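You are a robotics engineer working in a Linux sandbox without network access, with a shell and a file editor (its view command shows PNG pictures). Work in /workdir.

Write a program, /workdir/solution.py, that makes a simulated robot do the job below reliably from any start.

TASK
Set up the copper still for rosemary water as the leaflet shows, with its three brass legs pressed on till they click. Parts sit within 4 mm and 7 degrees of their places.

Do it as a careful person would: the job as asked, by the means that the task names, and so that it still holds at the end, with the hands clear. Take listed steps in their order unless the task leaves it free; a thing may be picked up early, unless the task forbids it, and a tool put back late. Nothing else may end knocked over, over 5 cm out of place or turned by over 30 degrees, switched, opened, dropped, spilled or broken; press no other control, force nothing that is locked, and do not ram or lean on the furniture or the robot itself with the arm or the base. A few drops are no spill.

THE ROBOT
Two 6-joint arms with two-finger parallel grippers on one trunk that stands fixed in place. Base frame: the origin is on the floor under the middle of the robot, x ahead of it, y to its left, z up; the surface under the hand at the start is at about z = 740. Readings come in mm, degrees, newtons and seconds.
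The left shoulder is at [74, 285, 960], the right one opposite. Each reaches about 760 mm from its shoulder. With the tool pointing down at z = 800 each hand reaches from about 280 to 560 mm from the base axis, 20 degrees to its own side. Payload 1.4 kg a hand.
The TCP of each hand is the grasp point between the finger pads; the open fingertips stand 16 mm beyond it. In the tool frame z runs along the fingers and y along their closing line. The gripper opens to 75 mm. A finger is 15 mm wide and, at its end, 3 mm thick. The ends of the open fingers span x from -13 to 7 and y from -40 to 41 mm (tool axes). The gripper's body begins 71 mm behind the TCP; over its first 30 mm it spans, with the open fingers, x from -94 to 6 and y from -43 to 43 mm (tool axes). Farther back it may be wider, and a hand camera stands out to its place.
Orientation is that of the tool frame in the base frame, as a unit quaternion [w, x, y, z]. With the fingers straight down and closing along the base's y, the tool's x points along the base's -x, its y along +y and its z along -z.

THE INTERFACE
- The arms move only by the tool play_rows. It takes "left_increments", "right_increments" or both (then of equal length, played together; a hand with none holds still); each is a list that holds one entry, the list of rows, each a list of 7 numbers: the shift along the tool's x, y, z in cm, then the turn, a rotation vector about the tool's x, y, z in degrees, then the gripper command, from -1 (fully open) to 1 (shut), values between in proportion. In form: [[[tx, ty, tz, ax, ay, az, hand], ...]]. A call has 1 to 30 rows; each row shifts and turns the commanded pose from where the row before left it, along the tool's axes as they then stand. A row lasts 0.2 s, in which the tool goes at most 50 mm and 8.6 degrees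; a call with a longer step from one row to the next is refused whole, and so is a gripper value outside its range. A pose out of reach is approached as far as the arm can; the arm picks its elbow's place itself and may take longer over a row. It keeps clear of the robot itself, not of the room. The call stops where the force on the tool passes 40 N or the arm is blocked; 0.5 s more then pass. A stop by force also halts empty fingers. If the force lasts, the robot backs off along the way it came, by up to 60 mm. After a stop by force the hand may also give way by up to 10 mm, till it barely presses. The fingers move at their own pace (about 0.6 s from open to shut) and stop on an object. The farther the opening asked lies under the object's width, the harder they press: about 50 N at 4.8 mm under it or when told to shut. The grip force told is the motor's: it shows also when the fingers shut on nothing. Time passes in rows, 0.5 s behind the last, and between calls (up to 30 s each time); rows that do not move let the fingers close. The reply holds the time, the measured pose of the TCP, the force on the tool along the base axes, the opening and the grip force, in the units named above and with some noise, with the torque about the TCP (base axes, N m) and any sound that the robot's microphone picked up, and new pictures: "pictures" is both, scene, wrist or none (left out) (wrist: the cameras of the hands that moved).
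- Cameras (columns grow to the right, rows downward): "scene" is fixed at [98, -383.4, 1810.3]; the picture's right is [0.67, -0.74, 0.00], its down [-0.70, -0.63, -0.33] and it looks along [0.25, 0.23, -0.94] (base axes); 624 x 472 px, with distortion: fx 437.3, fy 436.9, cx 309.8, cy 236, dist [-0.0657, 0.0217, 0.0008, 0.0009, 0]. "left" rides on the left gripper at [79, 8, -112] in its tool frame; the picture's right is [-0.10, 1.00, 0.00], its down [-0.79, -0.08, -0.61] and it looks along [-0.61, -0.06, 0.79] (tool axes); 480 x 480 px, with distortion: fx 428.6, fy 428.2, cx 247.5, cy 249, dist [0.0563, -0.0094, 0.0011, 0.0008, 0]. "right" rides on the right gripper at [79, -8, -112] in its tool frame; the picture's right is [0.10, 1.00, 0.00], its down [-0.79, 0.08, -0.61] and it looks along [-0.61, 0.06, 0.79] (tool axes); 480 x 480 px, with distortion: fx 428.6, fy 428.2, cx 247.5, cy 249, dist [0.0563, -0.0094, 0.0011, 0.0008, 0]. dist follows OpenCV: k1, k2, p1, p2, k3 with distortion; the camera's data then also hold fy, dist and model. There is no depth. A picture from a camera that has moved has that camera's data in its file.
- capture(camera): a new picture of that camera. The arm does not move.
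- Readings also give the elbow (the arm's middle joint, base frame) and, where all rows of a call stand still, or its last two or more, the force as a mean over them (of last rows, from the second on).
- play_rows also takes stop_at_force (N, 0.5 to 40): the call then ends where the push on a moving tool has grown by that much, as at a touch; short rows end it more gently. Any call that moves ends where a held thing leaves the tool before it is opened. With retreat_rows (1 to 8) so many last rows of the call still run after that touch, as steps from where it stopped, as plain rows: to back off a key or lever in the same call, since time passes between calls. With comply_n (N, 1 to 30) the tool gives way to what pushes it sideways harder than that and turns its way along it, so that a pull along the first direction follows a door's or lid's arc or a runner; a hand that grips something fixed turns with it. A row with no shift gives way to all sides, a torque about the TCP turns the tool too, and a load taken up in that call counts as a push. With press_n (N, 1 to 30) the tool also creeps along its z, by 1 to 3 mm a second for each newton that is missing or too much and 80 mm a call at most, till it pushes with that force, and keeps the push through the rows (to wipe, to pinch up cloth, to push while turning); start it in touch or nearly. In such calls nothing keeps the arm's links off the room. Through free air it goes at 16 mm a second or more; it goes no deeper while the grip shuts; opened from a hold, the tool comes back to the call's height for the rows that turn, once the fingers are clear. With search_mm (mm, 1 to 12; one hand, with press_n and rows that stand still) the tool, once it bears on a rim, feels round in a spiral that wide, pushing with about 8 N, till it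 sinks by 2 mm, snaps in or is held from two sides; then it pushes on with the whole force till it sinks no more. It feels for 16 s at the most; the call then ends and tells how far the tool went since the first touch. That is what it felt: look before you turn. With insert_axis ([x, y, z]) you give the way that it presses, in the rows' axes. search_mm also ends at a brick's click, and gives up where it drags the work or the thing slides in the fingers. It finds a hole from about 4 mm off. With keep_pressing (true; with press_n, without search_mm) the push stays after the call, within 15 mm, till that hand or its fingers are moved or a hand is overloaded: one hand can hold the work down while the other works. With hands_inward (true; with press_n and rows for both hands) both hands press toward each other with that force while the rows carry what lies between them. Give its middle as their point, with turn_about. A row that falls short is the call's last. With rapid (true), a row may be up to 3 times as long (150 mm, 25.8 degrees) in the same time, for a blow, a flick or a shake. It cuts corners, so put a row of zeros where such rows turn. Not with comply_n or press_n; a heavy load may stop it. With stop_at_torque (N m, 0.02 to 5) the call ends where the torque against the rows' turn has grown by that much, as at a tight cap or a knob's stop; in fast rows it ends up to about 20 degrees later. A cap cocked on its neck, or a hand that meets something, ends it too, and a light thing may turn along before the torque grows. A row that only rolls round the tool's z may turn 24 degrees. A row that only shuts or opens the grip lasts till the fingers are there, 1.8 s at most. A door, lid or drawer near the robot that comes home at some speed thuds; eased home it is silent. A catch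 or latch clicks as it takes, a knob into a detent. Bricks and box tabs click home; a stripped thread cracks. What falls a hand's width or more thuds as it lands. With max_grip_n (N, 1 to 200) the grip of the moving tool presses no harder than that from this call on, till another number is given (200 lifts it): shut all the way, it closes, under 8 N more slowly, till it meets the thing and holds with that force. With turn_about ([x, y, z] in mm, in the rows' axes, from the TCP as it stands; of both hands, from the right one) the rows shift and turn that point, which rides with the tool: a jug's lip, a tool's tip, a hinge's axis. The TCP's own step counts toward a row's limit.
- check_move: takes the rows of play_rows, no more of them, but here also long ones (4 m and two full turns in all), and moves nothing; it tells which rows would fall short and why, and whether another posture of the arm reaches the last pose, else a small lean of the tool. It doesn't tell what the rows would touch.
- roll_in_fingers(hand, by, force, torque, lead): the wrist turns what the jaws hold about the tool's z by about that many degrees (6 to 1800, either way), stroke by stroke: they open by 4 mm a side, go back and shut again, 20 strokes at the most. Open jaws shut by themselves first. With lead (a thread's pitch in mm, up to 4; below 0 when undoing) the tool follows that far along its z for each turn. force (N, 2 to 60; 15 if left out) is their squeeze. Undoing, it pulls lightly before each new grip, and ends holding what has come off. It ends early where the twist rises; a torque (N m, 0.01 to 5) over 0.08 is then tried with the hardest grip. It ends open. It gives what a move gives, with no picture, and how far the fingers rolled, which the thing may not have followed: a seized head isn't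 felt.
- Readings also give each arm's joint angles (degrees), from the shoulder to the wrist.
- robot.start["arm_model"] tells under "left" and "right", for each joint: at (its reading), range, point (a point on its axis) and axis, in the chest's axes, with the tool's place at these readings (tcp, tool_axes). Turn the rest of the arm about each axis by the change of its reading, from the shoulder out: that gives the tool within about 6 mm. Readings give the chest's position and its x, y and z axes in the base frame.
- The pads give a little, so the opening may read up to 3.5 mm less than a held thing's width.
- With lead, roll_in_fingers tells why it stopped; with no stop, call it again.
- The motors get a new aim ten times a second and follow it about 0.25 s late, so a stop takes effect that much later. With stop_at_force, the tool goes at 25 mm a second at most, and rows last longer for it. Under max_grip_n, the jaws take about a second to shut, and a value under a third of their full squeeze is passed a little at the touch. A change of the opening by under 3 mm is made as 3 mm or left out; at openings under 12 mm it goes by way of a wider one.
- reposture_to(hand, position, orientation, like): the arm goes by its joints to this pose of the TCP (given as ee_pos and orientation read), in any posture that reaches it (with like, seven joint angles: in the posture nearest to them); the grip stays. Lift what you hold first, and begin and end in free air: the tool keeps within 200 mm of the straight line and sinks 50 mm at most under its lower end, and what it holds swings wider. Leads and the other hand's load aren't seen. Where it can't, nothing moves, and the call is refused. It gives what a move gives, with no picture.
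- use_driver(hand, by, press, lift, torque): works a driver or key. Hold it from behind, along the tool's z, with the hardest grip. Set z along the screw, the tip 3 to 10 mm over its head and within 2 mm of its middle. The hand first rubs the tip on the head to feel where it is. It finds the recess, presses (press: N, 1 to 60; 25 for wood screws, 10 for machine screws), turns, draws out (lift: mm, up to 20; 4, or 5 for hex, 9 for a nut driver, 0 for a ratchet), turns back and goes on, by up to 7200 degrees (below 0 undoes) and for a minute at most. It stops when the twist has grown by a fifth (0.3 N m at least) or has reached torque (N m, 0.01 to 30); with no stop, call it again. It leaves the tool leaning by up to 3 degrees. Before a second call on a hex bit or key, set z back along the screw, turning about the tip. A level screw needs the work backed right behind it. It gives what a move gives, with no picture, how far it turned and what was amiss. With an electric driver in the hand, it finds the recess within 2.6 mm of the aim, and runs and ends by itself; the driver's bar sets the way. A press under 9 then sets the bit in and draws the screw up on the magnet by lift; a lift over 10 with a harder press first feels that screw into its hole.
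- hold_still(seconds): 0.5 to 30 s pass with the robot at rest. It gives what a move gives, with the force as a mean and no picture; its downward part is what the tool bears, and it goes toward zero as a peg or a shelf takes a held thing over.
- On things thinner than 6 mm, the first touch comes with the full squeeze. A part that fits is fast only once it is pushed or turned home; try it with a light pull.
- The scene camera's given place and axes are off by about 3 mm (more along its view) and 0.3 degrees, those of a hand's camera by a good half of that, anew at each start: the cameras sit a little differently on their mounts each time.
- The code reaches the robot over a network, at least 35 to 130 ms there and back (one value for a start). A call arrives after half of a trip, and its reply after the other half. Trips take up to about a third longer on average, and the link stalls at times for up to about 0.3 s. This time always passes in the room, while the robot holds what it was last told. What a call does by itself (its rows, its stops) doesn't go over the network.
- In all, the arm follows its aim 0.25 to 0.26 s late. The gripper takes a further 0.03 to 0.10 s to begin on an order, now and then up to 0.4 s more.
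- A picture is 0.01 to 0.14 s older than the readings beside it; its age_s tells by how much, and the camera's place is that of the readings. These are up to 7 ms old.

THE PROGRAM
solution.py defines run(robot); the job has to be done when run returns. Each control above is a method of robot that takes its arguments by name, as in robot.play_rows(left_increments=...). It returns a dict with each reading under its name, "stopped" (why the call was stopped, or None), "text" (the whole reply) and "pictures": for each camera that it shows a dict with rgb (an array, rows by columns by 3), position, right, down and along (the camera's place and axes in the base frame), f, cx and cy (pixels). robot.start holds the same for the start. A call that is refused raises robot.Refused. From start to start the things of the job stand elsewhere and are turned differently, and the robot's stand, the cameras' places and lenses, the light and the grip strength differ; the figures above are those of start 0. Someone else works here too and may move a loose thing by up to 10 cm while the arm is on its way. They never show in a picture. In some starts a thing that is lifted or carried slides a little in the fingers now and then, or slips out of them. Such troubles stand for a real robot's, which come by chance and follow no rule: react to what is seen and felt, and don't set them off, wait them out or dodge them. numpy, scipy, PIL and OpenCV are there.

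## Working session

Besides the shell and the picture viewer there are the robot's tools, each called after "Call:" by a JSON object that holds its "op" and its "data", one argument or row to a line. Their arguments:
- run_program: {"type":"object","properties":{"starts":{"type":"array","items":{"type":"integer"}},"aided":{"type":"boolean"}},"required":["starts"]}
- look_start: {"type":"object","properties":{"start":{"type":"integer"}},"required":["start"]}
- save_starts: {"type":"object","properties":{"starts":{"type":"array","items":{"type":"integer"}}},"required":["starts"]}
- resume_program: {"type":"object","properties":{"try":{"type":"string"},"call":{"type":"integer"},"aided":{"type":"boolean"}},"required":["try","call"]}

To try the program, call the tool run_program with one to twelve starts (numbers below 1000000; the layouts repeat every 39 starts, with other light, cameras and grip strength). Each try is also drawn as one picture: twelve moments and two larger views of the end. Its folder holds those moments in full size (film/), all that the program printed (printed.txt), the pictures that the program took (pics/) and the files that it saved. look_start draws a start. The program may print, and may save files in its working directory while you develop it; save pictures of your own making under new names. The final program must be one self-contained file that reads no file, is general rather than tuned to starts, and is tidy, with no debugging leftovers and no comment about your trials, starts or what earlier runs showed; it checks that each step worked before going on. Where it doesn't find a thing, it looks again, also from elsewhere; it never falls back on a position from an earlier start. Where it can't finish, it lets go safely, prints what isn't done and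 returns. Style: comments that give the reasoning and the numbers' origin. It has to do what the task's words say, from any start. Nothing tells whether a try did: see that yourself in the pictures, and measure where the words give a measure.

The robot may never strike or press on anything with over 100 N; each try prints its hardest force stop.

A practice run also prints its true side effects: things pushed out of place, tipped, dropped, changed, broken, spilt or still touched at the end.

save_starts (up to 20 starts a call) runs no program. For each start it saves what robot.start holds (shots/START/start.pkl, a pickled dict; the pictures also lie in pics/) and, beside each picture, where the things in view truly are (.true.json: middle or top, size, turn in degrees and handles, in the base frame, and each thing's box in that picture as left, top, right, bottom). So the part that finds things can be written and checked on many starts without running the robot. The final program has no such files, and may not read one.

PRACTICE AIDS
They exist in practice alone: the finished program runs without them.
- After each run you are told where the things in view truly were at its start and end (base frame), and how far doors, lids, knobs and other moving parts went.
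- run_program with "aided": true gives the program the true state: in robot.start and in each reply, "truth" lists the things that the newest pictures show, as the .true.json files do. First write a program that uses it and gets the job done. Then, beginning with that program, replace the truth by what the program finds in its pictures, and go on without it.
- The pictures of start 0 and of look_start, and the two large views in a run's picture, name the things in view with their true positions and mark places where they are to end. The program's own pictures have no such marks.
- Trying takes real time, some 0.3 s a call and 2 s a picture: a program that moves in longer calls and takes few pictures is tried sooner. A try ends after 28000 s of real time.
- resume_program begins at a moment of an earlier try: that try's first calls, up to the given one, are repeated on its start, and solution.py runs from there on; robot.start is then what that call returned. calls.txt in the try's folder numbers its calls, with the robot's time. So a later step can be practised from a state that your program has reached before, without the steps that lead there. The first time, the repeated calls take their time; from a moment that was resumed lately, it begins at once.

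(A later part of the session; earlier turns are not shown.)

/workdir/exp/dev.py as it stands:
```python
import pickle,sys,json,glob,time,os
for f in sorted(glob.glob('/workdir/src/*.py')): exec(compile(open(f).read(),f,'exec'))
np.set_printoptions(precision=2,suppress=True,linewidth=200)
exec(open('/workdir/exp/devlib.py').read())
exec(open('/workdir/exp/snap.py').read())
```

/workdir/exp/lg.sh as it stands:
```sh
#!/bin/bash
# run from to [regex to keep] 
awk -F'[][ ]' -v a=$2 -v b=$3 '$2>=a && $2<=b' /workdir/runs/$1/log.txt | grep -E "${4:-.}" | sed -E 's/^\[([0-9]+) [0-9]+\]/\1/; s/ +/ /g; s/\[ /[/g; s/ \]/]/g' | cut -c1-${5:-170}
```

```bash
cd /workdir; cat src/g_cell.py src/h_plan.py exp/hook.py
```

```text
# ----------------------------------------------------------------------------------------------
# The cell: both arms and all things; looking at them and moving among them.
# ----------------------------------------------------------------------------------------------
class NoWay(Trouble):
    """A move could not be planned; nothing has moved."""


class Thing(Frame):
    def __init__(self, belief, kind, T, spread):
        super().__init__(belief, None, T, spread)
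        self.kind, self.shape, self.fast = kind, kind.shape, False

    @property
    def middle(self):
        return apply(self.pose, self.shape.centre)


class Cell:
    MARGIN = 25         # mm kept free on the way: the arm strays by up to 10 mm, things are known to 5

    def __init__(self, robot):
        self.belief, self.things, self.board, self.plinth = Belief(), [], None, None
        self.arms = [Arm(robot, self.belief, side) for side in ("left", "right")]
        self.placed, self.keep_out = {}, []
        self.random = np.random.default_rng(0)

    def other(self, arm):
        return self.arms[arm is self.arms[0]]

    def add(self, kind, T, spread):
        self.things.append(Thing(self.belief, kind, T, spread))
        return self.things[-1]

    def loose(self):
        return [thing for thing in self.things if thing.kind.grips and thing not in self.placed.values()]

    def scene(self, without=()):
        """(shape, pose) of the table and all that is on it, but for some things."""
        return [(t.shape, t.pose) for t in self.things if t not in without] + (
            [(TABLE_SHAPE, self.board.pose)] if self.board else [])

    def fixed(self, without=()):
        return self.scene(without) + [(STAND, np.eye(4)), (AROUND, self.board.pose) if self.board else (FAR_HALF, np.eye(4))]

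    def in_view(self, arm, without=()):
        return self.scene(without) + [(STAND, np.eye(4))] + self.other(arm).body()

    def obstacles(self, arm):
        return self.fixed((arm.held,)) + self.other(arm).body() + self.keep_out

    # ---- seeing ----
    def sight(self, arm, picture, thing):
        to_camera, cov = inv(arm.camera.pose), self.belief.relation(thing, arm.camera)[1]
        riders = [other for other in self.placed.values() if other is not thing] * (thing is self.plinth)
        others = [(shape, to_camera @ T) for shape, T in self.in_view(arm, (thing, *riders))]
        fit = functools.partial(Sighting, picture, thing.shape, to_camera @ thing.pose, cov, others,
                                [(rider.shape, inv(thing.pose) @ rider.pose) for rider in riders])
        best = fit()
        for _ in range(3):      # from far off a fit can catch on a part of the outline only
            if best.visible and best.quality < 0.62 and best.doubt > 2.5:
                best = max(best, fit(self.random.multivariate_normal(np.zeros(6), cov)), key=lambda s: s.quality)
        return best

    def accept(self, arm, thing, sighting):
        self.belief.learn(thing, arm.camera, sighting.pose, sighting.information)

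    def look(self, arm, *things, picture=None):
        """Learn from a new picture. Tells for each thing that is in view whether it was found."""
        picture, found = picture or arm.picture(), {}
        for thing in things:
            sighting = self.sight(arm, picture, thing)
            if not sighting.visible:
                continue
            if (sighting.quality < 0.45 or sighting.surprise > 25) and thing in (self.plinth, *self.loose()):
                # It may have slipped or been pushed. Believe that if it fits better by more than chance.
                before = self.belief.cov.copy()
                thing.doubt([6, 6, 0, 0, 0, 3] if thing.kind is PLINTH else [5, 5, 4, 7, 7, 7 * thing.kind.folds / 3],
                            pose(p=thing.shape.centre))
                moved = self.sight(arm, picture, thing)
                chance = len(sighting.outline) ** -0.5 if sighting.surprise < 25 else -0.02
                if moved.quality > max(sighting.quality + chance, 0.42):
                    sighting = moved
                else:
                    self.belief.cov = before
            if sighting.quality > 0.33 and sighting.surprise < 40:
                self.accept(arm, thing, sighting)
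                found[thing] = True
            elif len(sighting.outline) > 3 * Sighting.FEWEST and not thing.fast:
                found[thing] = False
        return found

    # ---- keeping clear ----
    def balls(self, arm, q, opening, load=False):
        T, points, axes = forward(q)
        hand = hand_balls(round(opening))
        if load and arm.held:
            skin = apply(arm.held.local, arm.held.shape.skin)
            hand = np.r_[hand, np.c_[skin, np.full(len(skin), 2)]]
        links, radii = link_balls(points, axes)
        centres = np.concatenate([apply(T, hand[:, :3]), links], -2)
        return apply(arm.parent.pose, centres), np.r_[hand[:, 3], radii]

    def clearance(self, arm, q, scene, opening=None, load=False, reach=MARGIN):
        """The least gap (up to `reach`) between the arm and the scene, for each row of joint angles."""
        centres, radii = self.balls(arm, q, arm.width if opening is None else opening, load)
        gaps = np.full(len(q), float(reach))
        for group in (radii <= 12, (radii > 12) & (radii < 35), radii >= 35):
            free = distance_to(scene, centres[:, group], reach + radii[group].max()) - radii[group]
            gaps = np.minimum(gaps, free.min(1))
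        # The hand's plate and camera against the arm's own links, which it comes near to by design.
        hand, links = (radii > 12) & (radii < 30), slice(-10, -2)
        own = norm(centres[:, hand, None] - centres[:, None, links]) - radii[hand, None] - radii[links]
        return np.minimum(gaps, 3 * own.min((1, 2)))

    def route(self, arm, goal):
        """Joint angles to pass on a clear way to `goal`, the shortest through a random road map."""
        if arm.slack(goal) < 0:
            raise NoWay(f"the {arm.side} arm does not reach")
        scene, ends = self.obstacles(arm), np.array([arm.joints, goal])
        marks = np.array([[0, 0, 0], [80, 0, -110], [-44, 0, -240]])        # fingers, camera, wrist
        tight = self.clearance(arm, ends, scene, load=True) - 1.5
        end_marks = apply(arm.tool_at(ends), marks)

        def lowest(q):
            centres, radii = self.balls(arm, q, arm.width, load=True)
            return (centres[..., 2] - radii).min(1)

        def clear(q):
            # Close to either end the way may be as tight and as low as that end is.
            away = apply(arm.tool_at(q), marks)[:, None] - end_marks
            needed = np.minimum((tight + 0.2 * norm(away).max(-1)).min(1), margin - 1)
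            floor = np.minimum((low + np.maximum(norm(away[..., 0, :2]) - 50, 0)).min(1), height)
            return (self.clearance(arm, q, scene, load=True) >= needed) & (lowest(q) >= floor)

        def length(a, b):
            return norm((a - b) * [7, 7, 5, 4, 3, 2])       # about mm for each degree

        tools, low = arm.tool_at(ends), lowest(ends) - 5
        exits = arm.solve(np.concatenate([shifted(tools @ on(0, 0, -back), up * Z)
                                          for back, up in ((0, 50), (0, 110), (0, 170), (50, 0), (50, 60), (100, 60))]))
        exits = exits[arm.slack(exits) > 3]
        # A part may have been moved unseen, so ways that pass over the tallest one come first.
        for count, margin, height in ((0, self.MARGIN, 845), (60, self.MARGIN, 845), (60, self.MARGIN, 0),
                                      (80, 17, 0), (200, 11, 0)):
            share = self.random.choice([0, 0, 0.25, 0.5, 0.75, 1, 1], (count, 1))
            size = self.random.uniform(0.15, 1.3, (count, 1))
            change = size * self.random.normal([0, -28, 5, 0, 0, 0], [12, 14, 22, 16, 8, 10], (count, 6))
            change[:, 3] -= change[:, 1] + change[:, 2]         # the tool keeps about its pitch
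            nodes = np.r_[exits, np.clip(ends[0] + share * (goal - ends[0]) + change, LOW + 8, HIGH - 8)]
            nodes = np.r_[ends, nodes[clear(nodes)]] if count else ends
            costs, checked = length(nodes[:, None], nodes) + 60, set()
            for _ in range(1 + 2 * count):
                before, way = dijkstra(costs, indices=0, return_predecessors=True)[1], [1]
                while way[0] > 0:
                    way.insert(0, before[way[0]])
                if way[0] < 0:
                    break
                for a, b in set(zip(way, way[1:])) - checked:
                    between = np.linspace(nodes[a], nodes[b], 4 + int(length(nodes[a], nodes[b]) / 14))[1:-1]
                    if not clear(between).all():
                        costs[a, b] = costs[b, a] = 0
                        break
                    checked.add((a, b))
                else:
                    return nodes[way[1:]]
        raise NoWay(f"no clear way for the {arm.side} arm")

    def travel(self, arm, goal):
        for q in self.route(arm, goal):
            arm.swing_to(q, 32 if arm.held else 45)
        arm.restate(inverse(arm.aim))

    def widest(self, arm, q, grasp, without):
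        """The opening for a grasp at these joint angles: wide, unless that gets near something."""
        openings = np.linspace(grasp.loose, grasp.gape, 3)
        gaps = [self.clearance(arm, q, self.fixed(without), opening, reach=5).min() for opening in openings]
        return openings[np.argmax(gaps + openings / 8)]

    def park(self, arm):
        """Folded back over its own side of the platform, out of the other arm's way."""
        goal = np.array([15.0 if arm.side == "left" else -15.0, -15, 95, 70, 90, 0])
        if abs(arm.joints - goal).max() > 3:
            self.travel(arm, goal)

    def viewpoint(self, arm, target, distances, elevations, wish=lambda sight, q: 0, without=(), spins=(0,)):
        """Joint angles from which the camera sees `target` in the half that the fingers leave free.

        `wish` gives a cost for each direction from the target to the camera and its joint angles."""
        azimuth, elevation, distance, spin = grid(np.arange(0, 360, 12), elevations, distances, spins)
        sight = direction(azimuth, elevation)
        ray = arm.camera.local[:3, :3] @ arm.lens.rays(arm.lens.size * [0.5, 0.33])
        level = pose(about(Z, azimuth + 180) @ about(Y, elevation - 90) @ DOWN @ about(Z, spin) @ swing(ray, Z),
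                     target + distance[:, None] * sight)
        q = arm.solve(level @ pose(p=-arm.camera.local[:3, 3]))
        cost = wish(sight, q) + distance / 100 + norm(q - arm.joints) / 200 + np.maximum(12 - arm.slack(q), 0) / 6
        around = [(shape, shifted(T, -target)) for shape, T in self.in_view(arm, without)]
        blocked = np.mean([trace(around, direction(azimuth + aside, elevation))[0] < distance for aside in (-6, 0, 6)], 0)
        order = [i for i in np.argsort(cost + 6 * blocked) if arm.slack(q[i]) > 5 and q[i, 2] > 28]
        scene = self.obstacles(arm)
        for first in range(0, len(order), 40):
            some = order[first:first + 40]
            for i in np.array(some)[self.clearance(arm, q[some], scene, load=True) > self.MARGIN - 5]:
                yield q[i]

    def visit(self, arm, choices):
        """Go to the first of these joint angles that there is a way to."""
        for q in itertools.islice(choices, 4):
            with contextlib.suppress(NoWay):
                self.travel(arm, q)
                return True
        return False


# ----------------------------------------------------------------------------------------------
# Choosing hand and grasp. A grasp is a pose of the tool in the part's frame; each is tried at all
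# TURNS about the part's axis, where the part is and where it is to go.
# ----------------------------------------------------------------------------------------------
TURNS = pose(about(Z, np.arange(0, 360, 15)))
STANDOFF = 45       # mm back along the fingers, from where a grasp begins and where it ends
PAD = np.array([(x, 0, z) for z in np.arange(-5, 15.1) for x in np.arange(-22, 6.1)
                if np.interp(-z, -FINGER[:, 0], FINGER[:, 1]) <= x])


class Grasp:
    """The pads reach down to the foot of a zone and lie evenly about the part's axis (or its wall)."""

    def __init__(self, kind, zone, pitch, shallow):
        low, top, self.width, self.offset = zone
        self.gape = min(self.width + 16, Arm.OPEN)      # 8 mm off each side: several times the arm's error
        self.loose = min(self.width + 9, Arm.OPEN)      # where there is less room
        R = about(Y, -pitch) @ DOWN
        pad = PAD @ R.T
        bearing = pad[pad[:, 2] - pad[:, 2].min() <= top - low]
        self.tools = TURNS @ pose(R, (-bearing[:, 0].mean(), self.offset, low - pad[:, 2].min()))
        self.tools = shifted(self.tools, TURNS[:, :3, 0] * -shallow * np.sign(pitch))
        self.fits = np.ones(len(TURNS), bool)           # only the pads may touch the part
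        for opening, back in ((self.width + 5, 0), (self.gape, 0), (self.gape, 15), (self.gape, 30)):
            balls = hand_balls(round(opening))
            gaps = distance_to([(kind.shape, np.eye(4))], apply(self.tools @ on(0, 0, -back), balls[:, :3]), 40)
            self.fits &= np.all(gaps - balls[:, 3] > np.where(balls[:, 3] < 12, 1, 4), 1)
        # From a little off upright the hand's camera sees the part and its seat best.
        self.cost = min(abs(pitch - 15), 75) / 50 + 0.7 * (pitch < 0) + 0.7 * kind.grips.index(zone) + shallow / 5
        self.pitch, self.middle = pitch, (low + top) / 2


@functools.lru_cache(maxsize=None)
def grasps(kind):
    every = [Grasp(kind, zone, pitch, shallow) for zone in kind.grips
             for pitch in range(-130, 151, 10)
             for shallow in ((0, 5) if abs(pitch) >= 45 and kind.lies else (0,))]
    return [grasp for grasp in every if grasp.fits.any()]


class Planner(Cell):
    def effort(self, arm, tools, opening, rise, without):
        """A cost for each tool pose, also standing off and raised by `rise`; infinite where it cannot be."""
        q = arm.solve(np.stack([tools, tools @ on(0, 0, -STANDOFF), shifted(tools, rise * Z)]))
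        slack = arm.slack(q).min(0)
        # Near a joint's end, with the elbow straight or with the wrist folded, small corrections fail.
        cost = (np.maximum(20 - slack, 0) / 10 + np.maximum(55 - q[..., 2].min(0), 0) / 15
                + (abs(q[0, :, 4] - 90) / 50) ** 2 + abs(q[0, :, 5]) / 150)
        cost[(slack < 5) | ~(q[..., 2].min(0) > 24)] = np.inf
        floor = self.scene([t for t in self.things if t is not self.board])
        rest = [piece for piece in self.fixed((self.board, *without)) if piece[0] is not TABLE_SHAPE]
        # The robot keeps clear of its own stand by its readings, not by where the arm truly is.
        stand, read = [(STAND, arm.parent.pose @ inv(SHOULDER[arm.side]))], q - arm.joints + arm.motors
        for pieces, weight, keys in ((floor, 1.5, q[:1]), (rest, 6, q), (stand, 2, read[:1])):
            for key in keys:
                rows = np.flatnonzero(np.isfinite(cost))
                if len(rows):
                    gaps = self.clearance(arm, key[rows], pieces, opening, reach=15)
                    cost[rows] += np.where(gaps > 0.7, weight / len(keys) / np.maximum(gaps, 0.1), np.inf)
        return cost

    def efforts(self, arm, thing, T, rise):
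        """The cost of each grasp at each turn, were the thing at T."""
        every = grasps(thing.kind)
        openings = np.array([grasp.loose for grasp in every])
        tools, cost = np.array([grasp.tools for grasp in every]), np.full((len(every), len(TURNS)), np.inf)
        for opening in set(openings):
            rows = np.array([grasp.fits for grasp in every]) & (openings == opening)[:, None]
            cost[rows] = self.effort(arm, T @ tools[rows], opening, rise, (thing,))
        return cost + np.array([grasp.cost for grasp in every])[:, None] / 2

    def floor_at(self, point):
        for thing, top in ((self.plinth, BOARD_TOP + 20), (self.board, BOARD_TOP)):
            if np.all(abs(apply(inv(thing.pose), point)[:2]) < thing.shape.high[:2]):
                return top
        return TABLE_TOP

    def spots(self, thing):
        """Poses on free parts of the board where a thing can be put down, to be grasped anew."""
        kind = thing.kind
        points = apply(self.board.pose, np.stack(grid(np.arange(-120, 121, 20), np.arange(-360, 361, 20), [30]), 1))
        room = distance_to(self.scene((thing, self.board))[:-1], points, 90) - kind.shape.radius
        room = np.minimum(room, distance_to([(HOLDERS, self.board.pose)], points - 15 * Z, 90) - kind.shape.radius)
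        turns = [np.eye(3)] * kind.stands + [about(Z, yaw) @ about(X, tilt) for tilt in kind.lies[:1]
                                             for yaw in range(0, 360, 45)]
        for _ in range(6):
            best = points[room.argmax()]
            if room.max() < 12:
                break
            room[norm(points - best) < 110] = 0
            for R in turns:
                yield pose(R, np.r_[(best - R @ kind.shape.centre)[:2], BOARD_TOP - kind.lowest(R)])

    def plan(self, thing, seat, rise, shunned=()):
        """The first leg of the cheapest way to the seat: cost, arm, grasp, turn, and the pose to bring it to."""
        alike = len(TURNS) // thing.kind.folds if thing.kind.folds else 1
        every, places, tables = grasps(thing.kind), [thing.pose, seat], []
        for more in ((), self.spots(thing)):
            places += more
            for i in range(len(tables), len(places)):
                tables.append([self.efforts(arm, thing, places[i], rise if i == 1 else 30) for arm in self.arms])
                for arm, grasp in shunned if i == 0 else ():
                    near = [other.width == grasp.width and abs(other.pitch - grasp.pitch) < 15 for other in every]
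                    tables[0][self.arms.index(arm)][near] += 1
            # By place, arm, grasp and class of turns: turns between which the part looks alike count as one.
            costs = np.array(tables).reshape(len(places), 2, len(tables[0][0]), -1, alike).min(3)
            legs = np.array([(start + costs).min((1, 2, 3)) for start in costs]) + 3
            totals, before = dijkstra(np.where(np.isfinite(legs), legs, 0), indices=0, return_predecessors=True)
            if totals[1] < 8:
                break
        if before[1] < 0:
            raise NoWay(f"no hand can bring the {thing.kind.name} to its place")
        goal = 1
        while before[goal]:
            goal = before[goal]
        a, g, c = np.unravel_index((costs[0] + costs[goal]).argmin(), costs[0].shape)
        turn, end = (c + alike * tables[i][a][g, c::alike].argmin() for i in (0, goal))
        spot = None if goal == 1 else places[goal] @ TURNS[end] @ inv(TURNS[turn])
        return totals[1], self.arms[a], every[g], turn, spot


# ---------------- development hooks (not part of the final program) ----------------
import pickle, time, traceback
np.set_printoptions(precision=2,suppress=True,linewidth=200)
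CAP=2100;TCAP=7;TROUBLES=[]
LOGF=open('log.txt','w');SNAPS=[];REPLIES=[]
class Wrap:
    def __init__(s,robot):
        s._r=robot;s.start=robot.start;s.Refused=robot.Refused;s.n=0;s.last=robot.start;s.truth=[];s.note(robot.start);Wrap.me=s
    def note(s,r):
        for t in r.get('truth') or []:
            s.truth=[u for u in s.truth if not(u['name']==t['name'] and (norm(np.subtract(u['centre'],t['centre']))<20 or t['name'] not in('red seal','brass leg')))]+[t]
    def __getattr__(s,name):
        f=getattr(s._r,name)
        def g(**k):
            s.n+=1
            if s.n>CAP or len(TROUBLES)>TCAP: raise RuntimeError('dev cap')
            r=f(**k);s.last=r;s.note(r)
            REPLIES.append(dict(n=s.n,name=name,args=k,r={a:(b if a!='pictures' else {c:{x:y for x,y in d.items() if x!='rgb'} for c,d in b.items()}) for a,b in r.items()}))
            return r
        return g
def log(*a):
    w=getattr(Wrap,'me',None)
    print('[%d %.0f]'%(w.n,w.last.get('t',0)) if w else '',*a,file=LOGF,flush=True)
_pic=Arm.picture
def _picture(self):
    p=_pic(self);C=CELL[0]
    SNAPS.append(dict(n=Wrap.me.n,side=self.side,width=self.width,mount=self.camera.local.copy(),cam=self.camera.pose.copy(),tool=self.pose.copy(),
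        things=[(t.kind.name,t.pose.copy()) for t in C.things],arms=[(a.pose.copy(),a.width,a.joints.copy(),a.parent.pose.copy()) for a in C.arms],sights=[],tag=TAG[0],truth=Wrap.me.last.get('truth'),grey=p.grey))
    return p
Arm.picture=_picture;CELL=[None];TAG=['']
_init=Cell.__init__
def _cinit(self,*a): CELL[0]=self;_init(self,*a)
Cell.__init__=_cinit
_sight=Cell.sight
def _csight(self,arm,picture,thing,*a,**k):
    cov=self.belief.relation(thing,arm.camera)[1]
    S=_sight(self,arm,picture,thing,*a,**k)
    if S.visible and SNAPS:
        SNAPS[-1]['sights'].append(dict(i=self.things.index(thing) if thing in self.things else -1,name=thing.kind.name,guess=S.guess,pose=S.pose,cov=cov,q=S.quality,uv=picture.project(apply(S.pose,S.outline.local)).astype(np.float32),found=getattr(S,'found',np.zeros(len(S.outline))).astype(np.float16)))
        log('  see',arm.side[0],thing.kind.name,'q %.2f e %.2f n %d chi %.0f'%(S.quality,getattr(S,'edge',0),len(S.outline),getattr(S,'surprise',0)),S.step.round(1))
    return S
Cell.sight=_csight
_accept=Cell.accept
def _caccept(self,arm,thing,S):
    _accept(self,arm,thing,S)
    if SNAPS and SNAPS[-1]['sights']: SNAPS[-1]['sights'][-1]['taken']=True
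    if SNAPS: SNAPS[-1]['cam']=arm.camera.pose.copy();SNAPS[-1]['things']=[(t.kind.name,t.pose.copy()) for t in self.things]
Cell.accept=_caccept
def dump(): pickle.dump(dict(snaps=SNAPS,replies=REPLIES,truth=Wrap.me.truth),open('log.pkl','wb'))
NAMES={'still plinth':'plinth','copper boiler':'boiler','red seal':'seal','copper column':'column','herb basket':'herb basket','copper dome':'dome','blue bottle':'bottle','drip cone':'drip cone','cooler cradle':'cradle','copper cooler':'cooler','copper coil':'coil','arched pipe':'pipe','dial thermometer':'thermometer','brass leg':'leg','still kit board':'board'}
KINDS={k.name:k for k in list(globals().values()) if isinstance(k,Kind)}

def trace_(*a):
    log(*[np.array(x,float) if isinstance(x,tuple) else round(float(x),2) if isinstance(x,(float,np.floating)) else x for x in a])
    if a[0] in('plan',): TAG[0]=a[1]
    if a[0] in('TROUBLE',): TROUBLES.append(1);print('[%d]'%Wrap.me.n,TAG[0],a[1])
def report(C,what):
    T=Wrap.me.truth;out=[]
    for t in C.things:
        c=apply(t.pose,t.shape.centre*([0,0,1] if t.kind is CRADLE else 1));u=[u for u in T if NAMES.get(u['name'])==t.kind.name]
        if u:
            u=min(u,key=lambda u:norm(c-u['centre']));out.append('%s %s T%.0f/%.0f'%(t.kind.name[:5],(c-u['centre']).round(1),angle(t.pose[:3,2],Z),u.get('tilt',0)))
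        else: out.append('%s at %s T%.0f'%(t.kind.name[:5],c.round(),angle(t.pose[:3,2],Z)))
    log(what,'cpu %.0f'%time.process_time(),len(C.things),'; '.join(out))
_survey=Surveyor.survey
def _s(self): TAG[0]='survey';_survey(self);report(self,'SURVEY')
Surveyor.survey=_s
RESUME=None
class Pk(pickle.Pickler):
    def persistent_id(s,o):
        if isinstance(o,Wrap): return 'robot'
        if isinstance(o,Kind): return 'K'+o.name
        if isinstance(o,Shape): return 'S'+next(k.name for k in KINDS.values() if k.shape is o)
        if isinstance(o,type) and globals().get(o.__name__) is o: return 'C'+o.__name__
class Un(pickle.Unpickler):
    def persistent_load(s,i): return Wrap.me if i=='robot' else KINDS[i[1:]] if i[0]=='K' else KINDS[i[1:]].shape if i[0]=='S' else globals()[i[1:]]
_perform=Builder.perform
def _p(self,step,*a):
    if not any(x.held for x in self.arms):
        keep=[x.reply for x in self.arms]
        for x in self.arms: x.reply={k:v for k,v in x.reply.items() if k!='pictures'}
        Pk(open('state_%d.pkl'%Wrap.me.n,'wb')).dump(self)
        for x,k in zip(self.arms,keep): x.reply=k
    return _perform(self,step,*a)
Builder.perform=_p
def run(robot):
    robot=Wrap(robot)
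    if RESUME:
        C=CELL[0]=Un(open('/workdir/runs/%s/state_%d.pkl'%RESUME,'rb')).load();robot.n=RESUME[1]
    else: C=Builder(robot)
    try: C.build();C.finish();print('undone:',[s.name for s in C.undone()])
    except Exception as e:
        log(traceback.format_exc());print('FAILED',TAG[0],repr(e))
    finally: report(C,'END');dump()
```

```bash
cd /workdir; cat src/f_arm.py src/e_belief.py src/d_search.py
```

```text
# ----------------------------------------------------------------------------------------------
# One arm: where it truly is, and how to get it somewhere in spite of its soft, sticky joints.
# ----------------------------------------------------------------------------------------------
class Trouble(Exception):
    """Something did not go as planned; the step looks again, also at `things`, and tries anew."""
    things = ()


class Arm(Frame):
    """The frame is the tool's true pose. "Joints" are true angles, "motors" are as they are read."""
    # A joint's true angle is its reading plus five terms; their usual sizes and spreads:
    ERRORS = np.array([[0, 0, 0, 0, 0, 0],                      # a fixed offset
                       [0, 0.05, 0.1, 0.4, 0.7, 0.5],           # sag for each N m of weight
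                       [0.17, 0.03, 0, 0.02, 0.06, 0.04],       # play, trailing the last motion
                       [0, 0, 0, 0, 0, 0],                      # play, leaning with the weight
                       [0, 0, 0, 0, 0, 0]])                     # the rest, which drifts as it moves
    SPREADS = np.array([[0.6, 1, 1, 3, 2, 2.5], [0.001, 0.06, 0.1, 0.4, 0.6, 0.6], [0.07, 0.04, 0.04, 0.05, 0.07, 0.07],
                        [0.001, 0.001, 0.001, 0.1, 0.1, 0.1], [0.05, 0.04, 0.04, 0.08, 0.08, 0.08]])
    DRAG = np.array([0.25, 0.8, 0.6, 0.55, 0.55, 0.45])         # degrees that a sliding joint trails its aim
    # How much the middle and the width of each dead band change from one posture to another.
    LAG_DRIFT = np.array([[0.03, 0.15, 0.15, 0.15, 0.07, 0.04], [0.03, 0.08, 0.08, 0.06, 0.04, 0.03]]).T
    SPRINGS = np.array([80, 80, 80, 10, 10, 10])                # N m a radian by which a joint is off its aim
    OPEN = 75

    def __init__(self, robot, belief, side):
        self.robot, self.side, self.opening = robot, side, self.OPEN
        self.held, self.grasp, self.clicks = None, None, 0
        super().__init__(belief, Frame(belief, None, SHOULDER[side], [4, 4, 4, 0.4, 1.2, 0.1]), None,
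                         self.SPREADS.ravel())
        # The hand is off by degrees and yet only by millimetres: with each degree at joint 4 the
        # whole arm lies 4.7 mm farther ahead.
        tie = np.eye(len(belief.cov))
        tie[self.parent.slots[0], self.slots[3]] = 4.7
        belief.cov = tie @ belief.cov @ tie.T
        self.errors, self.play, self.motors = self.ERRORS.copy(), np.zeros(6), None
        self.lag, self.lag_cov = np.c_[np.zeros(6), self.DRAG], np.tile(np.diag([0.2, 0.2]) ** 2, (6, 1, 1))
        self.read(robot.start)
        data = robot.start["pictures"].get(side) or robot.capture(camera=side)["pictures"][side]
        axes = Rotation.from_matrix(np.array([data["right"], data["down"], data["along"]]).T).as_matrix()
        mount = inv(SHOULDER[side] @ forward(self.motors)[0]) @ pose(axes, data["position"])
        self.camera, self.lens = Frame(belief, self, mount, [1.5, 1.5, 1.5, 0.2, 0.2, 0.2]), Lens(data)
        self.restate(self.motors)

    def terms(self, q, play):
        torque, ones = gravity_torques(q), np.ones_like(q)
        return np.stack([ones, torque, -play * ones, np.tanh(torque / 0.05), ones], -2)

    def absorb(self, step):
        self.errors += step.reshape(5, 6)
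        self.joints = self.motors + np.sum(self.now * self.errors, 0)
        self.local = forward(self.joints)[0]

    def jacobian(self):
        J = self.parent.jacobian()
        J[:, self.slots] += np.tile(adjoint(self.parent.pose) @ twists(self.joints), 5) * self.now.ravel()
        return J

    def read(self, reply):
        """Joint angles and tool pose are both rounded; together they give the motors more finely."""
        self.reply, get = reply, lambda name: np.array(reply[f"{self.side}_{name}"], float)
        q = np.delete(get("joint angles"), 2)
        q = q * [-1, 1, 1, 1, -1, -1] + [0, 0, 0, 0, 180, 0] if self.side == "left" else q
        T = inv(SHOULDER[self.side]) @ pose(Rotation.from_quat(np.roll(get("orientation"), -1)).as_matrix(),
                                            get("ee_pos"))
        J = adjoint(inv(T)) @ twists(q)
        q = q + np.linalg.solve(J.T @ J + 2 * np.eye(6), J.T @ gap(forward(q)[0], T))
        moved = q - (q if self.motors is None else self.motors)
        self.motors, self.width, self.force = q, float(get("gripper_width")), get("force")
        self.clicks += any(sound in str(reply.get("heard")) for sound in ("snap", "click"))
        self.play = np.clip(self.play + moved / np.maximum(self.errors[2], 0.05), -1, 1)
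        self.now = self.terms(q, self.play)
        kept, drift = np.exp(-norm(moved) / 25), self.slots[24:]
        self.belief.cov[drift] *= kept
        self.belief.cov[:, drift] *= kept
        self.belief.cov[drift, drift] += (1 - kept ** 2) * self.SPREADS[4] ** 2
        self.absorb(np.r_[np.zeros(24), (kept - 1) * self.errors[4]])

    def solve(self, T):
        return inverse(inv(self.parent.pose) @ T)

    def tool_at(self, q):
        return self.parent.pose @ forward(q)[0]

    def slack(self, q):
        """Degrees left to the nearest joint's end."""
        q = q - (self.joints - self.motors)
        return np.nan_to_num(np.minimum(q - LOW, HIGH - q).min(-1), nan=-99)

    def restate(self, motors):
        """Tell the robot its aim outright. Rows are only steps from the aim, which is unknown at first
        and after a stop, and creeps away from the sum of the rows over long moves."""
        self.aim = forward(motors)[0]
        T = SHOULDER[self.side] @ self.aim
        with contextlib.suppress(self.robot.Refused):
            self.read(self.robot.reposture_to(
                hand=self.side, position=T[:3, 3].tolist(), like=list(self.reply[f"{self.side}_joint angles"]),
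                orientation=np.roll(Rotation.from_matrix(T[:3, :3]).as_quat(), 1).tolist()))

    def send(self, aims, **options):
        """Play a row for each aim of the motors (more, where a step would be too long)."""
        steps = []
        for T in forward(np.clip(aims, LOW + 0.3, HIGH - 0.3))[0]:
            whole = gap(self.aim, T)
            parts = int(max(norm(whole[:3]) / 48, norm(whole[3:]) / 8.3)) + 1
            between = stepped(self.aim, whole * np.linspace(0, 1, parts + 1)[:, None])
            steps.extend(gap(between[:-1], between[1:]))
            self.aim = T
        rows = np.c_[np.array(steps) * [0.1, 0.1, 0.1, 1, 1, 1], np.full(len(steps), 1 - 2 * self.opening / self.OPEN)]
        for first in range(0, len(rows), 30):
            self.read(self.robot.play_rows(**{f"{self.side}_increments": [rows[first:first + 30].tolist()]}, **options))
            if why := self.reply["stopped"] or "out of reach" in self.reply["text"] and "out of reach":
                self.restate(self.motors)
                raise Trouble(f"the {self.side} arm stopped: {why}")

    def follow(self, path, free=True, **options):
        """Lead the joints along a path, a row for each entry.

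        Each aim lies ahead of its joint by the lag that friction needs; a joint that is to stay gets
        an aim in the middle of its dead band. Moves through free air teach the lag."""
        steps = np.diff(path, axis=0, prepend=self.joints[None])
        moving, start = abs(steps).sum(0) > 0.06, self.motors
        sense = np.sign(steps + 1e-3 * steps.sum(0)) * moving
        aims = path - np.sum(self.terms(path, sense) * self.errors, -2)
        aims = np.where(moving, aims, start) + self.lag[:, 0] + sense * self.lag[:, 1]
        self.send(aims, **options)
        # A joint that slid, whether meant to or not, is now at that side of its dead band; but after
        # a brisk last step it may have overshot.
        moved = self.motors - start
        sense = np.where(moving, sense[-1], np.sign(moved))
        h, slid = np.c_[np.ones(6), sense], (sense * moved > np.where(moving, 0.25, 0.12)) & free
        self.lag_cov += self.LAG_DRIFT[:, None] ** 2 * np.eye(2) * min(1, 0.05 + norm(moved) / 30)
        k = (self.lag_cov @ h[..., None])[..., 0]
        gain = k / (np.sum(k * h, 1) + 0.15 ** 2 + (0.25 * steps[-1]) ** 2)[:, None] * slid[:, None]
        self.lag += gain * np.clip(aims[-1] - self.motors - np.sum(h * self.lag, 1), -0.7, 0.7)[:, None]
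        self.lag[:, 1] = np.clip(self.lag[:, 1], 0.5 * self.DRAG, 2 * self.DRAG)
        self.lag_cov -= gain[:, :, None] * k[:, None, :]

    def swing_to(self, q, speed):
        """Straight in joint space at up to `speed` mm a row, easing in and out."""
        T = forward(np.linspace(self.joints, q, 9))[0]
        steps = norm(gap(T[:-1], T[1:]).reshape(8, 2, 3)).max(0) * 8
        rows = max(1.5 * steps[0] / speed, steps[1] / 5, min(abs(q - self.joints).max() / 2, 24))
        t = np.linspace(0, 1, 5 + int(rows))[1:, None]
        self.follow(self.joints + (q - self.joints) * (0.1 * t + 0.9 * t * t * (3 - 2 * t)))

    def line(self, T, speed):
        whole = gap(self.pose, T)
        shares = np.linspace(0, 1, 3 + int(max(norm(whole[:3]) / speed, norm(whole[3:]) / 4)))[1:, None]
        path = self.solve(stepped(self.pose, whole * shares))
        if self.slack(path).min() < 0:
            raise Trouble(f"the {self.side} arm does not reach")
        return path

    def glide(self, T, speed=6, free=True):
        """Take the tool straight to T."""
        self.follow(self.line(T, speed), free)

    # ---- setting a held part down to half a millimetre ----
    # Straight down, only joints 2 to 4 turn. The others are set beforehand and then stay stuck.
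    def fit(self, q, T, free):
        """Joints that bring the held part to T by turning only the `free` ones, and by how much they miss."""
        kind, q = self.held.kind, q.copy()
        # A degree of tilt harms a fit like 0.4 mm; a turn counts by how far it shifts pins and holes.
        weights = np.array([1, 1, 1, 0.4, 0.4, 0.8 * RAD * kind.shape.radius * (kind.folds > 1)])
        for _ in range(3):
            now = self.tool_at(q) @ self.held.local
            J = (adjoint(inv(now) @ self.parent.pose) @ twists(q))[:, free] * weights[:, None]
            miss = gap(now, T) * weights
            change = np.linalg.solve(J.T @ J + 0.005 * np.eye(len(free)), J.T @ miss)
            q[free] += change
        return q, norm(miss - J @ change)

    def plumb(self, T, free, speed=3, learn=True):
        whole = T[:3, 3] - self.held.pose[:3, 3]
        path = [self.joints]
        for share in np.linspace(1, 0, 3 + int(norm(whole) / speed))[1:]:
            path.append(self.fit(path[-1], shifted(T, -share * whole[2] * Z - share ** 3 * whole * [1, 1, 0]), free)[0])
        self.follow(np.array(path[1:]), learn)

    def trim(self, T):
        """Set joints 1, 5 and 6 for bringing the part to T.

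        A joint breaks loose with a jerk, so it cannot make a small step: it takes a run-up instead.
        Where it stops is partly chance, so as few joints as will do are turned, until it is right."""
        scatter = {0: 0.5, 4: 0.35, 5: 0.1}        # mm at the part
        sets = [list(some) for count in (1, 2, 3) for some in itertools.combinations(scatter, count)]
        lead = np.zeros(6)
        for attempt in range(7):
            if self.fit(self.joints, T, UPRIGHT)[1] < 0.4 + 0.05 * attempt:
                return
            fits = [self.fit(self.joints, T, some + UPRIGHT) for some in sets]
            costs = [norm([miss, *(scatter[j] for j in some)]) + 0.04 * norm(q - self.joints)
                     for some, (q, miss) in zip(sets, fits)]
            some, q = sets[np.argmin(costs)], fits[np.argmin(costs)][0]
            goal, run_up = self.joints.copy(), np.zeros(6)
            goal[some], run_up[some] = q[some] + lead[some], np.array([0.9, 0, 0, 0, 1.5, 2.5])[some]
            if np.any((goal - self.joints)[some] < run_up[some]):
                self.follow(np.linspace(self.joints, goal - run_up, 4)[1:])
            start = np.where(run_up > 0, np.minimum(self.joints, goal - 0.3), self.joints)
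            self.follow(np.linspace(start, np.where(run_up > 0, goal, start), 5)[1:])
            lead[some] += 0.6 * (q - self.joints)[some]

    def push(self, force):
        """Press with the held part and let up again, in one call: an arm that ends a call this far
        from its aim is taken for blocked. Each joint's aim leads by as much as its spring needs for
        its share of the force, so that the push is straight; a lower aim for the tool would push askew."""
        lever = adjoint(pose(p=-self.held.pose[:3, 3]) @ self.parent.pose) @ twists(self.joints)
        shares = np.r_[np.linspace(0.15, 1, 9), np.linspace(1, 0, 5)]
        torques = shares[:, None] * (force @ lever[:3]) / RAD / 1000
        self.send(self.motors + torques / self.SPRINGS / RAD + self.lag[:, 0] + np.tanh(torques / 0.1) * self.lag[:, 1])

    def load(self, thing, grasp=None):
        """A new weight in the hand shifts the lags, which have to be learnt again."""
        self.held, self.grasp, self.clicks = thing, grasp, 0
        self.lag_cov[UPRIGHT] += np.diag([0.4, 0.1]) ** 2

    def grip(self, opening, force=200):
        self.opening = opening
        self.send(inverse(self.aim)[None].repeat(2, 0), max_grip_n=force)

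    def picture(self):
        """A row that stands still lets the arm settle, and gives the readings with the picture."""
        self.send(inverse(self.aim)[None], pictures="wrist")
        return Picture(self.reply["pictures"][self.side], self.camera.local, round(self.width))

    def body(self, q=None):
        """The arm as (shape, pose) pairs, for the other one to keep clear of and not to look through."""
        tool, points, axes = forward(self.joints if q is None else q)
        ways = [*np.diff(points[1:5], axis=0), -axes[4]]
        return [(hand_shape(round(self.width)), self.parent.pose @ tool)] + [
            (link, self.parent.pose @ pose(swing(Z, way), point)) for link, way, point in zip(LINKS, ways, points[1:])]


UPRIGHT = [1, 2, 3]     # the joints that move in the arm's upright plane
LINKS = [Shape(rod(-r * Z, (length + r) * Z, r, OTHER)) for length, r in ((264, 48), (252, 50), (74, 42), (58, 38))]


# ----------------------------------------------------------------------------------------------
# What is known: one Kalman filter over the errors of both arms, their cameras and all things.
# The readings are off by degrees, but by a few fixed causes, which sightings of the plinth reveal.
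# ----------------------------------------------------------------------------------------------
class Belief:
    def __init__(self):
        self.cov, self.members = np.zeros((0, 0)), []

    def add(self, member, spread):
        self.members.append(member)
        self.cov = block_diag(self.cov, np.diag(np.square(spread)))
        return np.arange(len(self.cov) - len(spread), len(self.cov))

    def relation(self, seen, viewer, offset=np.eye(4)):
        """The matrix from all errors to the step of `seen` against `viewer`, and its covariance."""
        G = adjoint(inv(seen.pose @ offset)) @ (seen.jacobian() - viewer.jacobian())
        return G, G @ self.cov @ G.T + 1e-6 * np.eye(6)

    def learn(self, seen, viewer, found, information):
        """Take in that `seen` is now thought to be at `found` in the viewer's frame."""
        G, S = self.relation(seen, viewer)
        PG = self.cov @ G.T
        for _ in range(3):      # repeated, since a first correction of degrees is not quite linear
            errors = PG @ np.linalg.solve(S, gap(inv(viewer.pose) @ seen.pose, found))
            for member in self.members:
                member.absorb(errors[member.slots])
        self.cov -= PG @ np.linalg.solve(np.eye(6) + information @ S, information) @ PG.T
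        self.cov = (self.cov + self.cov.T) / 2


class Frame:
    """An uncertain pose that rides on a parent frame, or stands in the room (parent None)."""

    def __init__(self, belief, parent, local, spread):
        self.belief, self.parent, self.local = belief, parent, local
        self.slots = belief.add(self, spread)

    @property
    def pose(self):
        return self.local if self.parent is None else self.parent.pose @ self.local

    def jacobian(self):
        """The step of the room's frame that moves this one as each error does."""
        J = np.zeros((6, len(self.belief.cov))) if self.parent is None else self.parent.jacobian()
        J[:, self.slots] += adjoint(self.pose)
        return J

    def absorb(self, step):
        self.local = stepped(self.local, step)

    def doubt(self, spread, at=np.eye(4)):
        """It may have moved by about this step, counted in the frame `at` that rides on it."""
        A = adjoint(at) * spread
        self.belief.cov[np.ix_(self.slots, self.slots)] += A @ A.T

    def reset(self, parent, local, spread, at=np.eye(4)):
        self.parent, self.local = parent, local
        self.belief.cov[self.slots], self.belief.cov[:, self.slots] = 0, 0
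        self.doubt(spread, at)

    def expect(self, T, spread):
        """Take in that it must lie within about this step of T."""
        information = np.diag(np.square(spread, dtype=float) ** -1)
        prior = np.linalg.inv(self.belief.relation(self, self.parent)[1])
        step = np.linalg.solve(information + prior, information @ gap(self.pose, T))
        self.belief.learn(self, self.parent, stepped(self.local, step), information)

    def attach(self, parent):
        """From now on ride on `parent`, staying where it is."""
        F = np.eye(len(self.belief.cov))
        F[self.slots] = self.belief.relation(self, parent)[0]
        self.belief.cov = F @ self.belief.cov @ F.T
        self.parent, self.local = parent, inv(parent.pose) @ self.pose


# ----------------------------------------------------------------------------------------------
# Searching: colour tells where a thing may be and how it may lie, then its edges decide.
# ----------------------------------------------------------------------------------------------
class View:
    """A picture with its camera's pose, and what every third pixel should show."""
    UV = np.stack(grid(np.arange(1.0, 480, 3), np.arange(1.0, 480, 3))[::-1], 1)
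    SIDE = 160

    def __init__(self, picture, camera, scene):
        self.picture, self.camera, self.others = picture, camera, []
        self.rays, self.open = picture.rays(self.UV), picture.clear(self.UV)
        self.distance, self.material = np.full(len(self.UV), np.inf), np.full(len(self.UV), OTHER)
        self.likeness = likeness_table()[:, picture.bin[1::3, 1::3].ravel()]
        self.include(scene)

    def include(self, scene):
        scene = [(shape, inv(self.camera) @ T) for shape, T in scene]
        distance, material, _ = trace(scene, self.rays)
        self.material = np.where(distance < self.distance, material, self.material)
        self.distance, self.others = np.minimum(distance, self.distance), self.others + scene

    def evidence(self):
        """For each material and pixel, by how much it fits better than the floor that should be there."""
        floor = self.likeness[self.material, np.arange(len(self.UV))]
        floor = np.where(self.material <= TABLE, self.likeness[:WOOD].max(0), floor)
        return ((self.likeness - floor) * (self.open & (self.material <= WOOD))).reshape(-1, self.SIDE, self.SIDE)

    def shows(self, points):
        """Whether a small thing at each point would be in plain view."""
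        at = apply(inv(self.camera), points)
        uv = self.picture.project(at)
        u, v = np.clip(uv // 3, 0, self.SIDE - 1).astype(int).T
        free = self.picture.clear(uv[:, None] + 20 * direction(np.arange(0, 360, 60))[:, :2]).all(1)
        return free & (at[:, 2] > 50) & (norm(at) < np.minimum(self.distance[v * self.SIDE + u] + 20, 540))

    def resting(self, kind, R, uv, floor_at):
        """The pose in which a thing, turned by R, rests with its middle at a pixel."""
        eye, ray = self.camera[:3, 3], self.camera[:3, :3] @ self.picture.rays(np.asarray(uv, float))
        middle, height = eye + ray * (BOARD_TOP - eye[2]) / ray[2], R[2] @ kind.shape.centre - kind.lowest(R)
        for _ in range(2):
            middle = eye + ray * (floor_at(middle) + height - eye[2]) / ray[2]
        return pose(R, middle - R @ kind.shape.centre)

    def guesses(self, kind, floor_at):
        """(overlap, pose) for the likeliest attitudes at each patch of the kind's colours."""
        evidence, shape, attitudes = self.evidence(), kind.shape, kind.attitudes()
        own = [m for m in {*shape.material, *(hull.material for hull in shape.hulls)} if m < MIRROR]
        patches = np.maximum(evidence[own].max(0), 0)
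        if np.sum(patches > 0.5) < 12:
            return
        scale = self.picture.focal[0] / 3 * shape.radius        # coarse pixels, times the distance
        smooth = cv2.GaussianBlur(patches ** 2, (0, 0), 0.4 * scale / np.median(self.distance[patches.ravel() > 0.5]))
        peaks = np.flatnonzero((smooth == cv2.dilate(smooth, np.ones((9, 9)))) & (smooth > 0.05))
        for peak in peaks[np.argsort(-smooth.ravel()[peaks])[:5]]:
            if (self.camera[2, :3] @ self.rays[peak]) > -0.25:
                continue
            found = []
            for R in attitudes:
                T = inv(self.camera) @ self.resting(kind, R, self.UV[peak], floor_at)
                radius = scale / apply(T, shape.centre)[2]
                around = np.stack(grid(*[np.unique(np.linspace(-1.2, 1.2, 25) * radius // 1)] * 2), 1)
                shifts = np.stack(grid(*[np.unique(np.linspace(-0.6, 0.6, 13) * radius // 1)] * 2), 1)
                around = around[norm(around) < 1.2 * radius]
                distance, material, _ = trace([(shape, T)], self.picture.rays(self.UV[peak] + 3 * around))
                inside = distance < np.inf
                u, v = np.clip(self.UV[peak] // 3 + around[:, None] + shifts, 0, self.SIDE - 1).astype(int).T
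                gain = evidence[material[inside], v[:, inside], u[:, inside]].sum(1)
                gain = (gain - 0.6 * patches[v[:, ~inside], u[:, ~inside]].sum(1)) / max(inside.sum(), 1)
                found.append((gain.max(), R, self.UV[peak] + 3 * shifts[gain.argmax()]))
            # Upright is the likeliest by far, and is tried in any case.
            best = sorted(range(len(found)), key=lambda i: -found[i][0] - (i == 0 and not kind.folds))[:4]
            for gain, R, uv in (found[i] for i in best if found[i][0] > 0.08):
                yield gain, self.resting(kind, R, uv, floor_at)


def rest_covariance(kind, T):
    """Of a pose that rests on the floor, or with one side on the board's edge (by up to 17 degrees)."""
    reach = 0.1 * kind.shape.radius
    A = adjoint(pose(T[:3, :3].T, kind.shape.centre)) * [reach, reach, 2.5, 7, 7, 7]
    return A @ A.T


def agree(views, kind, T, others=(), cov=None):
    """Fit a pose to all views that show it. Gives the mean quality, and the pose."""
    A = adjoint(pose(p=kind.shape.centre)) * [1.5, 1.5, 1.5, 0.3, 0.3, 0.3]        # each camera's own error
    qualities, weights, noise, cov = [0], [12], A @ A.T, rest_covariance(kind, T) if cov is None else cov
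    for view in views:
        middle = apply(inv(view.camera) @ T, kind.shape.centre)
        if middle[2] + kind.shape.radius < 100 or norm(middle[:2]) > 0.8 * middle[2] + kind.shape.radius:
            continue
        seen = Sighting(view.picture, kind.shape, inv(view.camera) @ T, cov + noise,
                        view.others + [(shape, inv(view.camera) @ U) for shape, U in others])
        if seen.visible:
            qualities.append(seen.quality)
            weights.append(len(seen.outline))
        if seen.quality > 0.3:
            T = stepped(T, cov @ np.linalg.solve(cov + noise, seen.step))
            H = np.linalg.solve(np.eye(6) + seen.information @ noise, seen.information)
            cov = np.linalg.inv(np.linalg.inv(cov) + H)
    # A bowl looks much alike from all sides, so tilts at which it could not rest count against a fit.
    askew = abs(angle(T[:3, 2], Z) - np.array([0, *kind.lies])).min()
    return np.average(qualities, weights=weights) * np.interp(askew, (5, 18, 35), (1, 0.95, 0.75)), T


def search(views, kind, floor_at):
    """(quality, pose) of the few places where a thing of this kind fits best."""
    guesses = sorted(((gain, view, T) for view in views for gain, T in view.guesses(kind, floor_at)),
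                     key=lambda guess: -guess[0])
    fits = [(*agree([view], kind, T), view) for _, view, T in guesses[:24]]
    found = []
    for quality, T, first in sorted(fits, key=lambda fit: -fit[0]):
        alike = [norm(apply(T, kind.shape.centre) - apply(U, kind.shape.centre)) < 10
                 and angle(T[:3, 2], U[:3, 2]) < 25 for _, U in found]
        if quality > 0.2 and len(found) < 5 and not any(alike):
            found.append(agree([first] + [v for v in views if v is not first], kind, T))
    return found
```

```bash
cd /workdir; cat exp/show.py; cat exp/cols.py; cat exp/resight.py; exp/lg.sh 024_start39 1110 1135 'see . therm|TROU|plan|reach' 120
```

```text
exec(open('/workdir/exp/dev.py').read())
"show.py RUN n,n,n [kind|-] [size] : crops with and without dots"
L=load(sys.argv[1]);ns=[int(x) for x in sys.argv[2].split(',')];name=sys.argv[3] if len(sys.argv)>3 and sys.argv[3]!='-' else None
size=int(sys.argv[4]) if len(sys.argv)>4 else 300
S=[s for s in L['snaps'] if s['n'] in ns]
def crop(s):
    n=[g['name'] for g in s['sights'] if name and g['name'].startswith(name)]
    return around(s,n[0],1.7) if n else None
ims=[overlay(s,dots=False,crop=crop(s),size=size) for s in S]+[overlay(s,crop=crop(s),size=size) for s in S]
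montage(ims,len(S))
exec(open('/workdir/exp/dev.py').read())
"cols.py RUN FROM TO kind : colours inside the outline by material"
L=load(sys.argv[1]);NM='MAT TABLE WOOD COPPER BRASS RED BLUE STEEL BLACK WHITE HERB MIRROR OTHER'.split()
for s in L['snaps']:
    if not int(sys.argv[2])<=s['n']<=int(sys.argv[3]): continue
    for g in s['sights']:
        if g['name'].startswith(sys.argv[4]):
            p=picture(s);cam=inv(s['cam'])
            others=[(KINDS[k].shape,cam@T) for i,(k,T) in enumerate(s['things']) if i!=g['i']]
            uv=np.stack(grid(*np.linspace(g['uv'].min(0),g['uv'].max(0),40).T),1)
            _,m,i=trace([(KINDS[g['name']].shape,g['pose'])]+others,p.rays(uv));ok=(i==0)&p.clear(uv)
            c=sample(p.colour.astype(np.float32),uv[:,None])[:,0];out=''
            for k in np.unique(m[ok]):
                w=ok&(m==k)
                if w.sum()>25: out+=' %s%s L%.2f'%(NM[k],np.median(c[w],0).round(2),p.likeness(m[w],uv[w]).mean())
            print(s['n'],s['side'][0],'q%.2f'%g['q'],out);break
exec(open('/workdir/exp/dev.py').read())
def resight(s,g,p=None,guess=None,cov=None):
    p=p or picture(s);cam=inv(s['cam'])
    others=[(KINDS[k].shape,cam@T) for i,(k,T) in enumerate(s['things']) if i!=g['i']]+[(TABLE_SHAPE,cam@T) for k,T in s['things'] if k=='board']
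    return Sighting(p,KINDS[g['name']].shape,g['guess'] if guess is None else guess,g['cov'] if cov is None else cov,others)
if __name__=='__main__':
    L=load(sys.argv[1])
    for s in L['snaps']:
        if int(sys.argv[2])<=s['n']<=int(sys.argv[3]):
            for g in s['sights'][::-1]:
                if g['name'].startswith(sys.argv[4]):
                    S=resight(s,g);print(s['n'],s['side'][0],'old %.2f new %.2f edge %.2f fill %.2f'%(g['q'],S.quality,S.edge,S.fill),S.step.round(1));break
1114 plan thermometer 5.2 right 30 30 19 False [262.1 -431.25 761.5]
1120 see r thermometer q 0.42 e 0.59 n 144 chi 4 [-0.8 -0.1 0.7 1.1 1.5 -0.]
1120 see r thermometer q 0.44 e 0.62 n 139 chi 0 [-0.7 -1.6 -1. 1. 1.9 -0.]
1124 see r thermometer q 0.37 e 0.61 n 156 chi 2 [0.3 -0.6 0.1 -0.3 -0.1 -0.]
1124 see r thermometer q 0.38 e 0.63 n 148 chi 1 [1.3 -3.6 -1.7 -1.1 -0.4 -0.]
1127 see r thermometer q 0.32 e 0.56 n 155 chi 5 [0.3 -0.8 0.4 -0.6 -0.2 -0.]
1127 see r thermometer q 0.33 e 0.59 n 156 chi 0 [0.8 -1.7 -0. 0.5 -0.4 -0.]
1129 TROUBLE the thermometer is not where it was
1132 see r thermometer q 0.38 e 0.61 n 141 chi 1 [0.2 -0.4 0.3 0. -0. -0.]
1132 see r thermometer q 0.39 e 0.64 n 131 chi 0 [0.5 -2.8 -1.2 -0.2 -0. -0.]
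1132 plan thermometer 6.18 right 30 30 19 False [261.7 -431.08 761.95]
1135 see r thermometer q 0.38 e 0.61 n 141 chi 1 [0.2 -0. -0. 0.1 -0. -0.]
1135 see r thermometer q 0.40 e 0.63 n 126 chi 0 [0.5 -2.1 -1.4 0.1 0.1 -0.]
```

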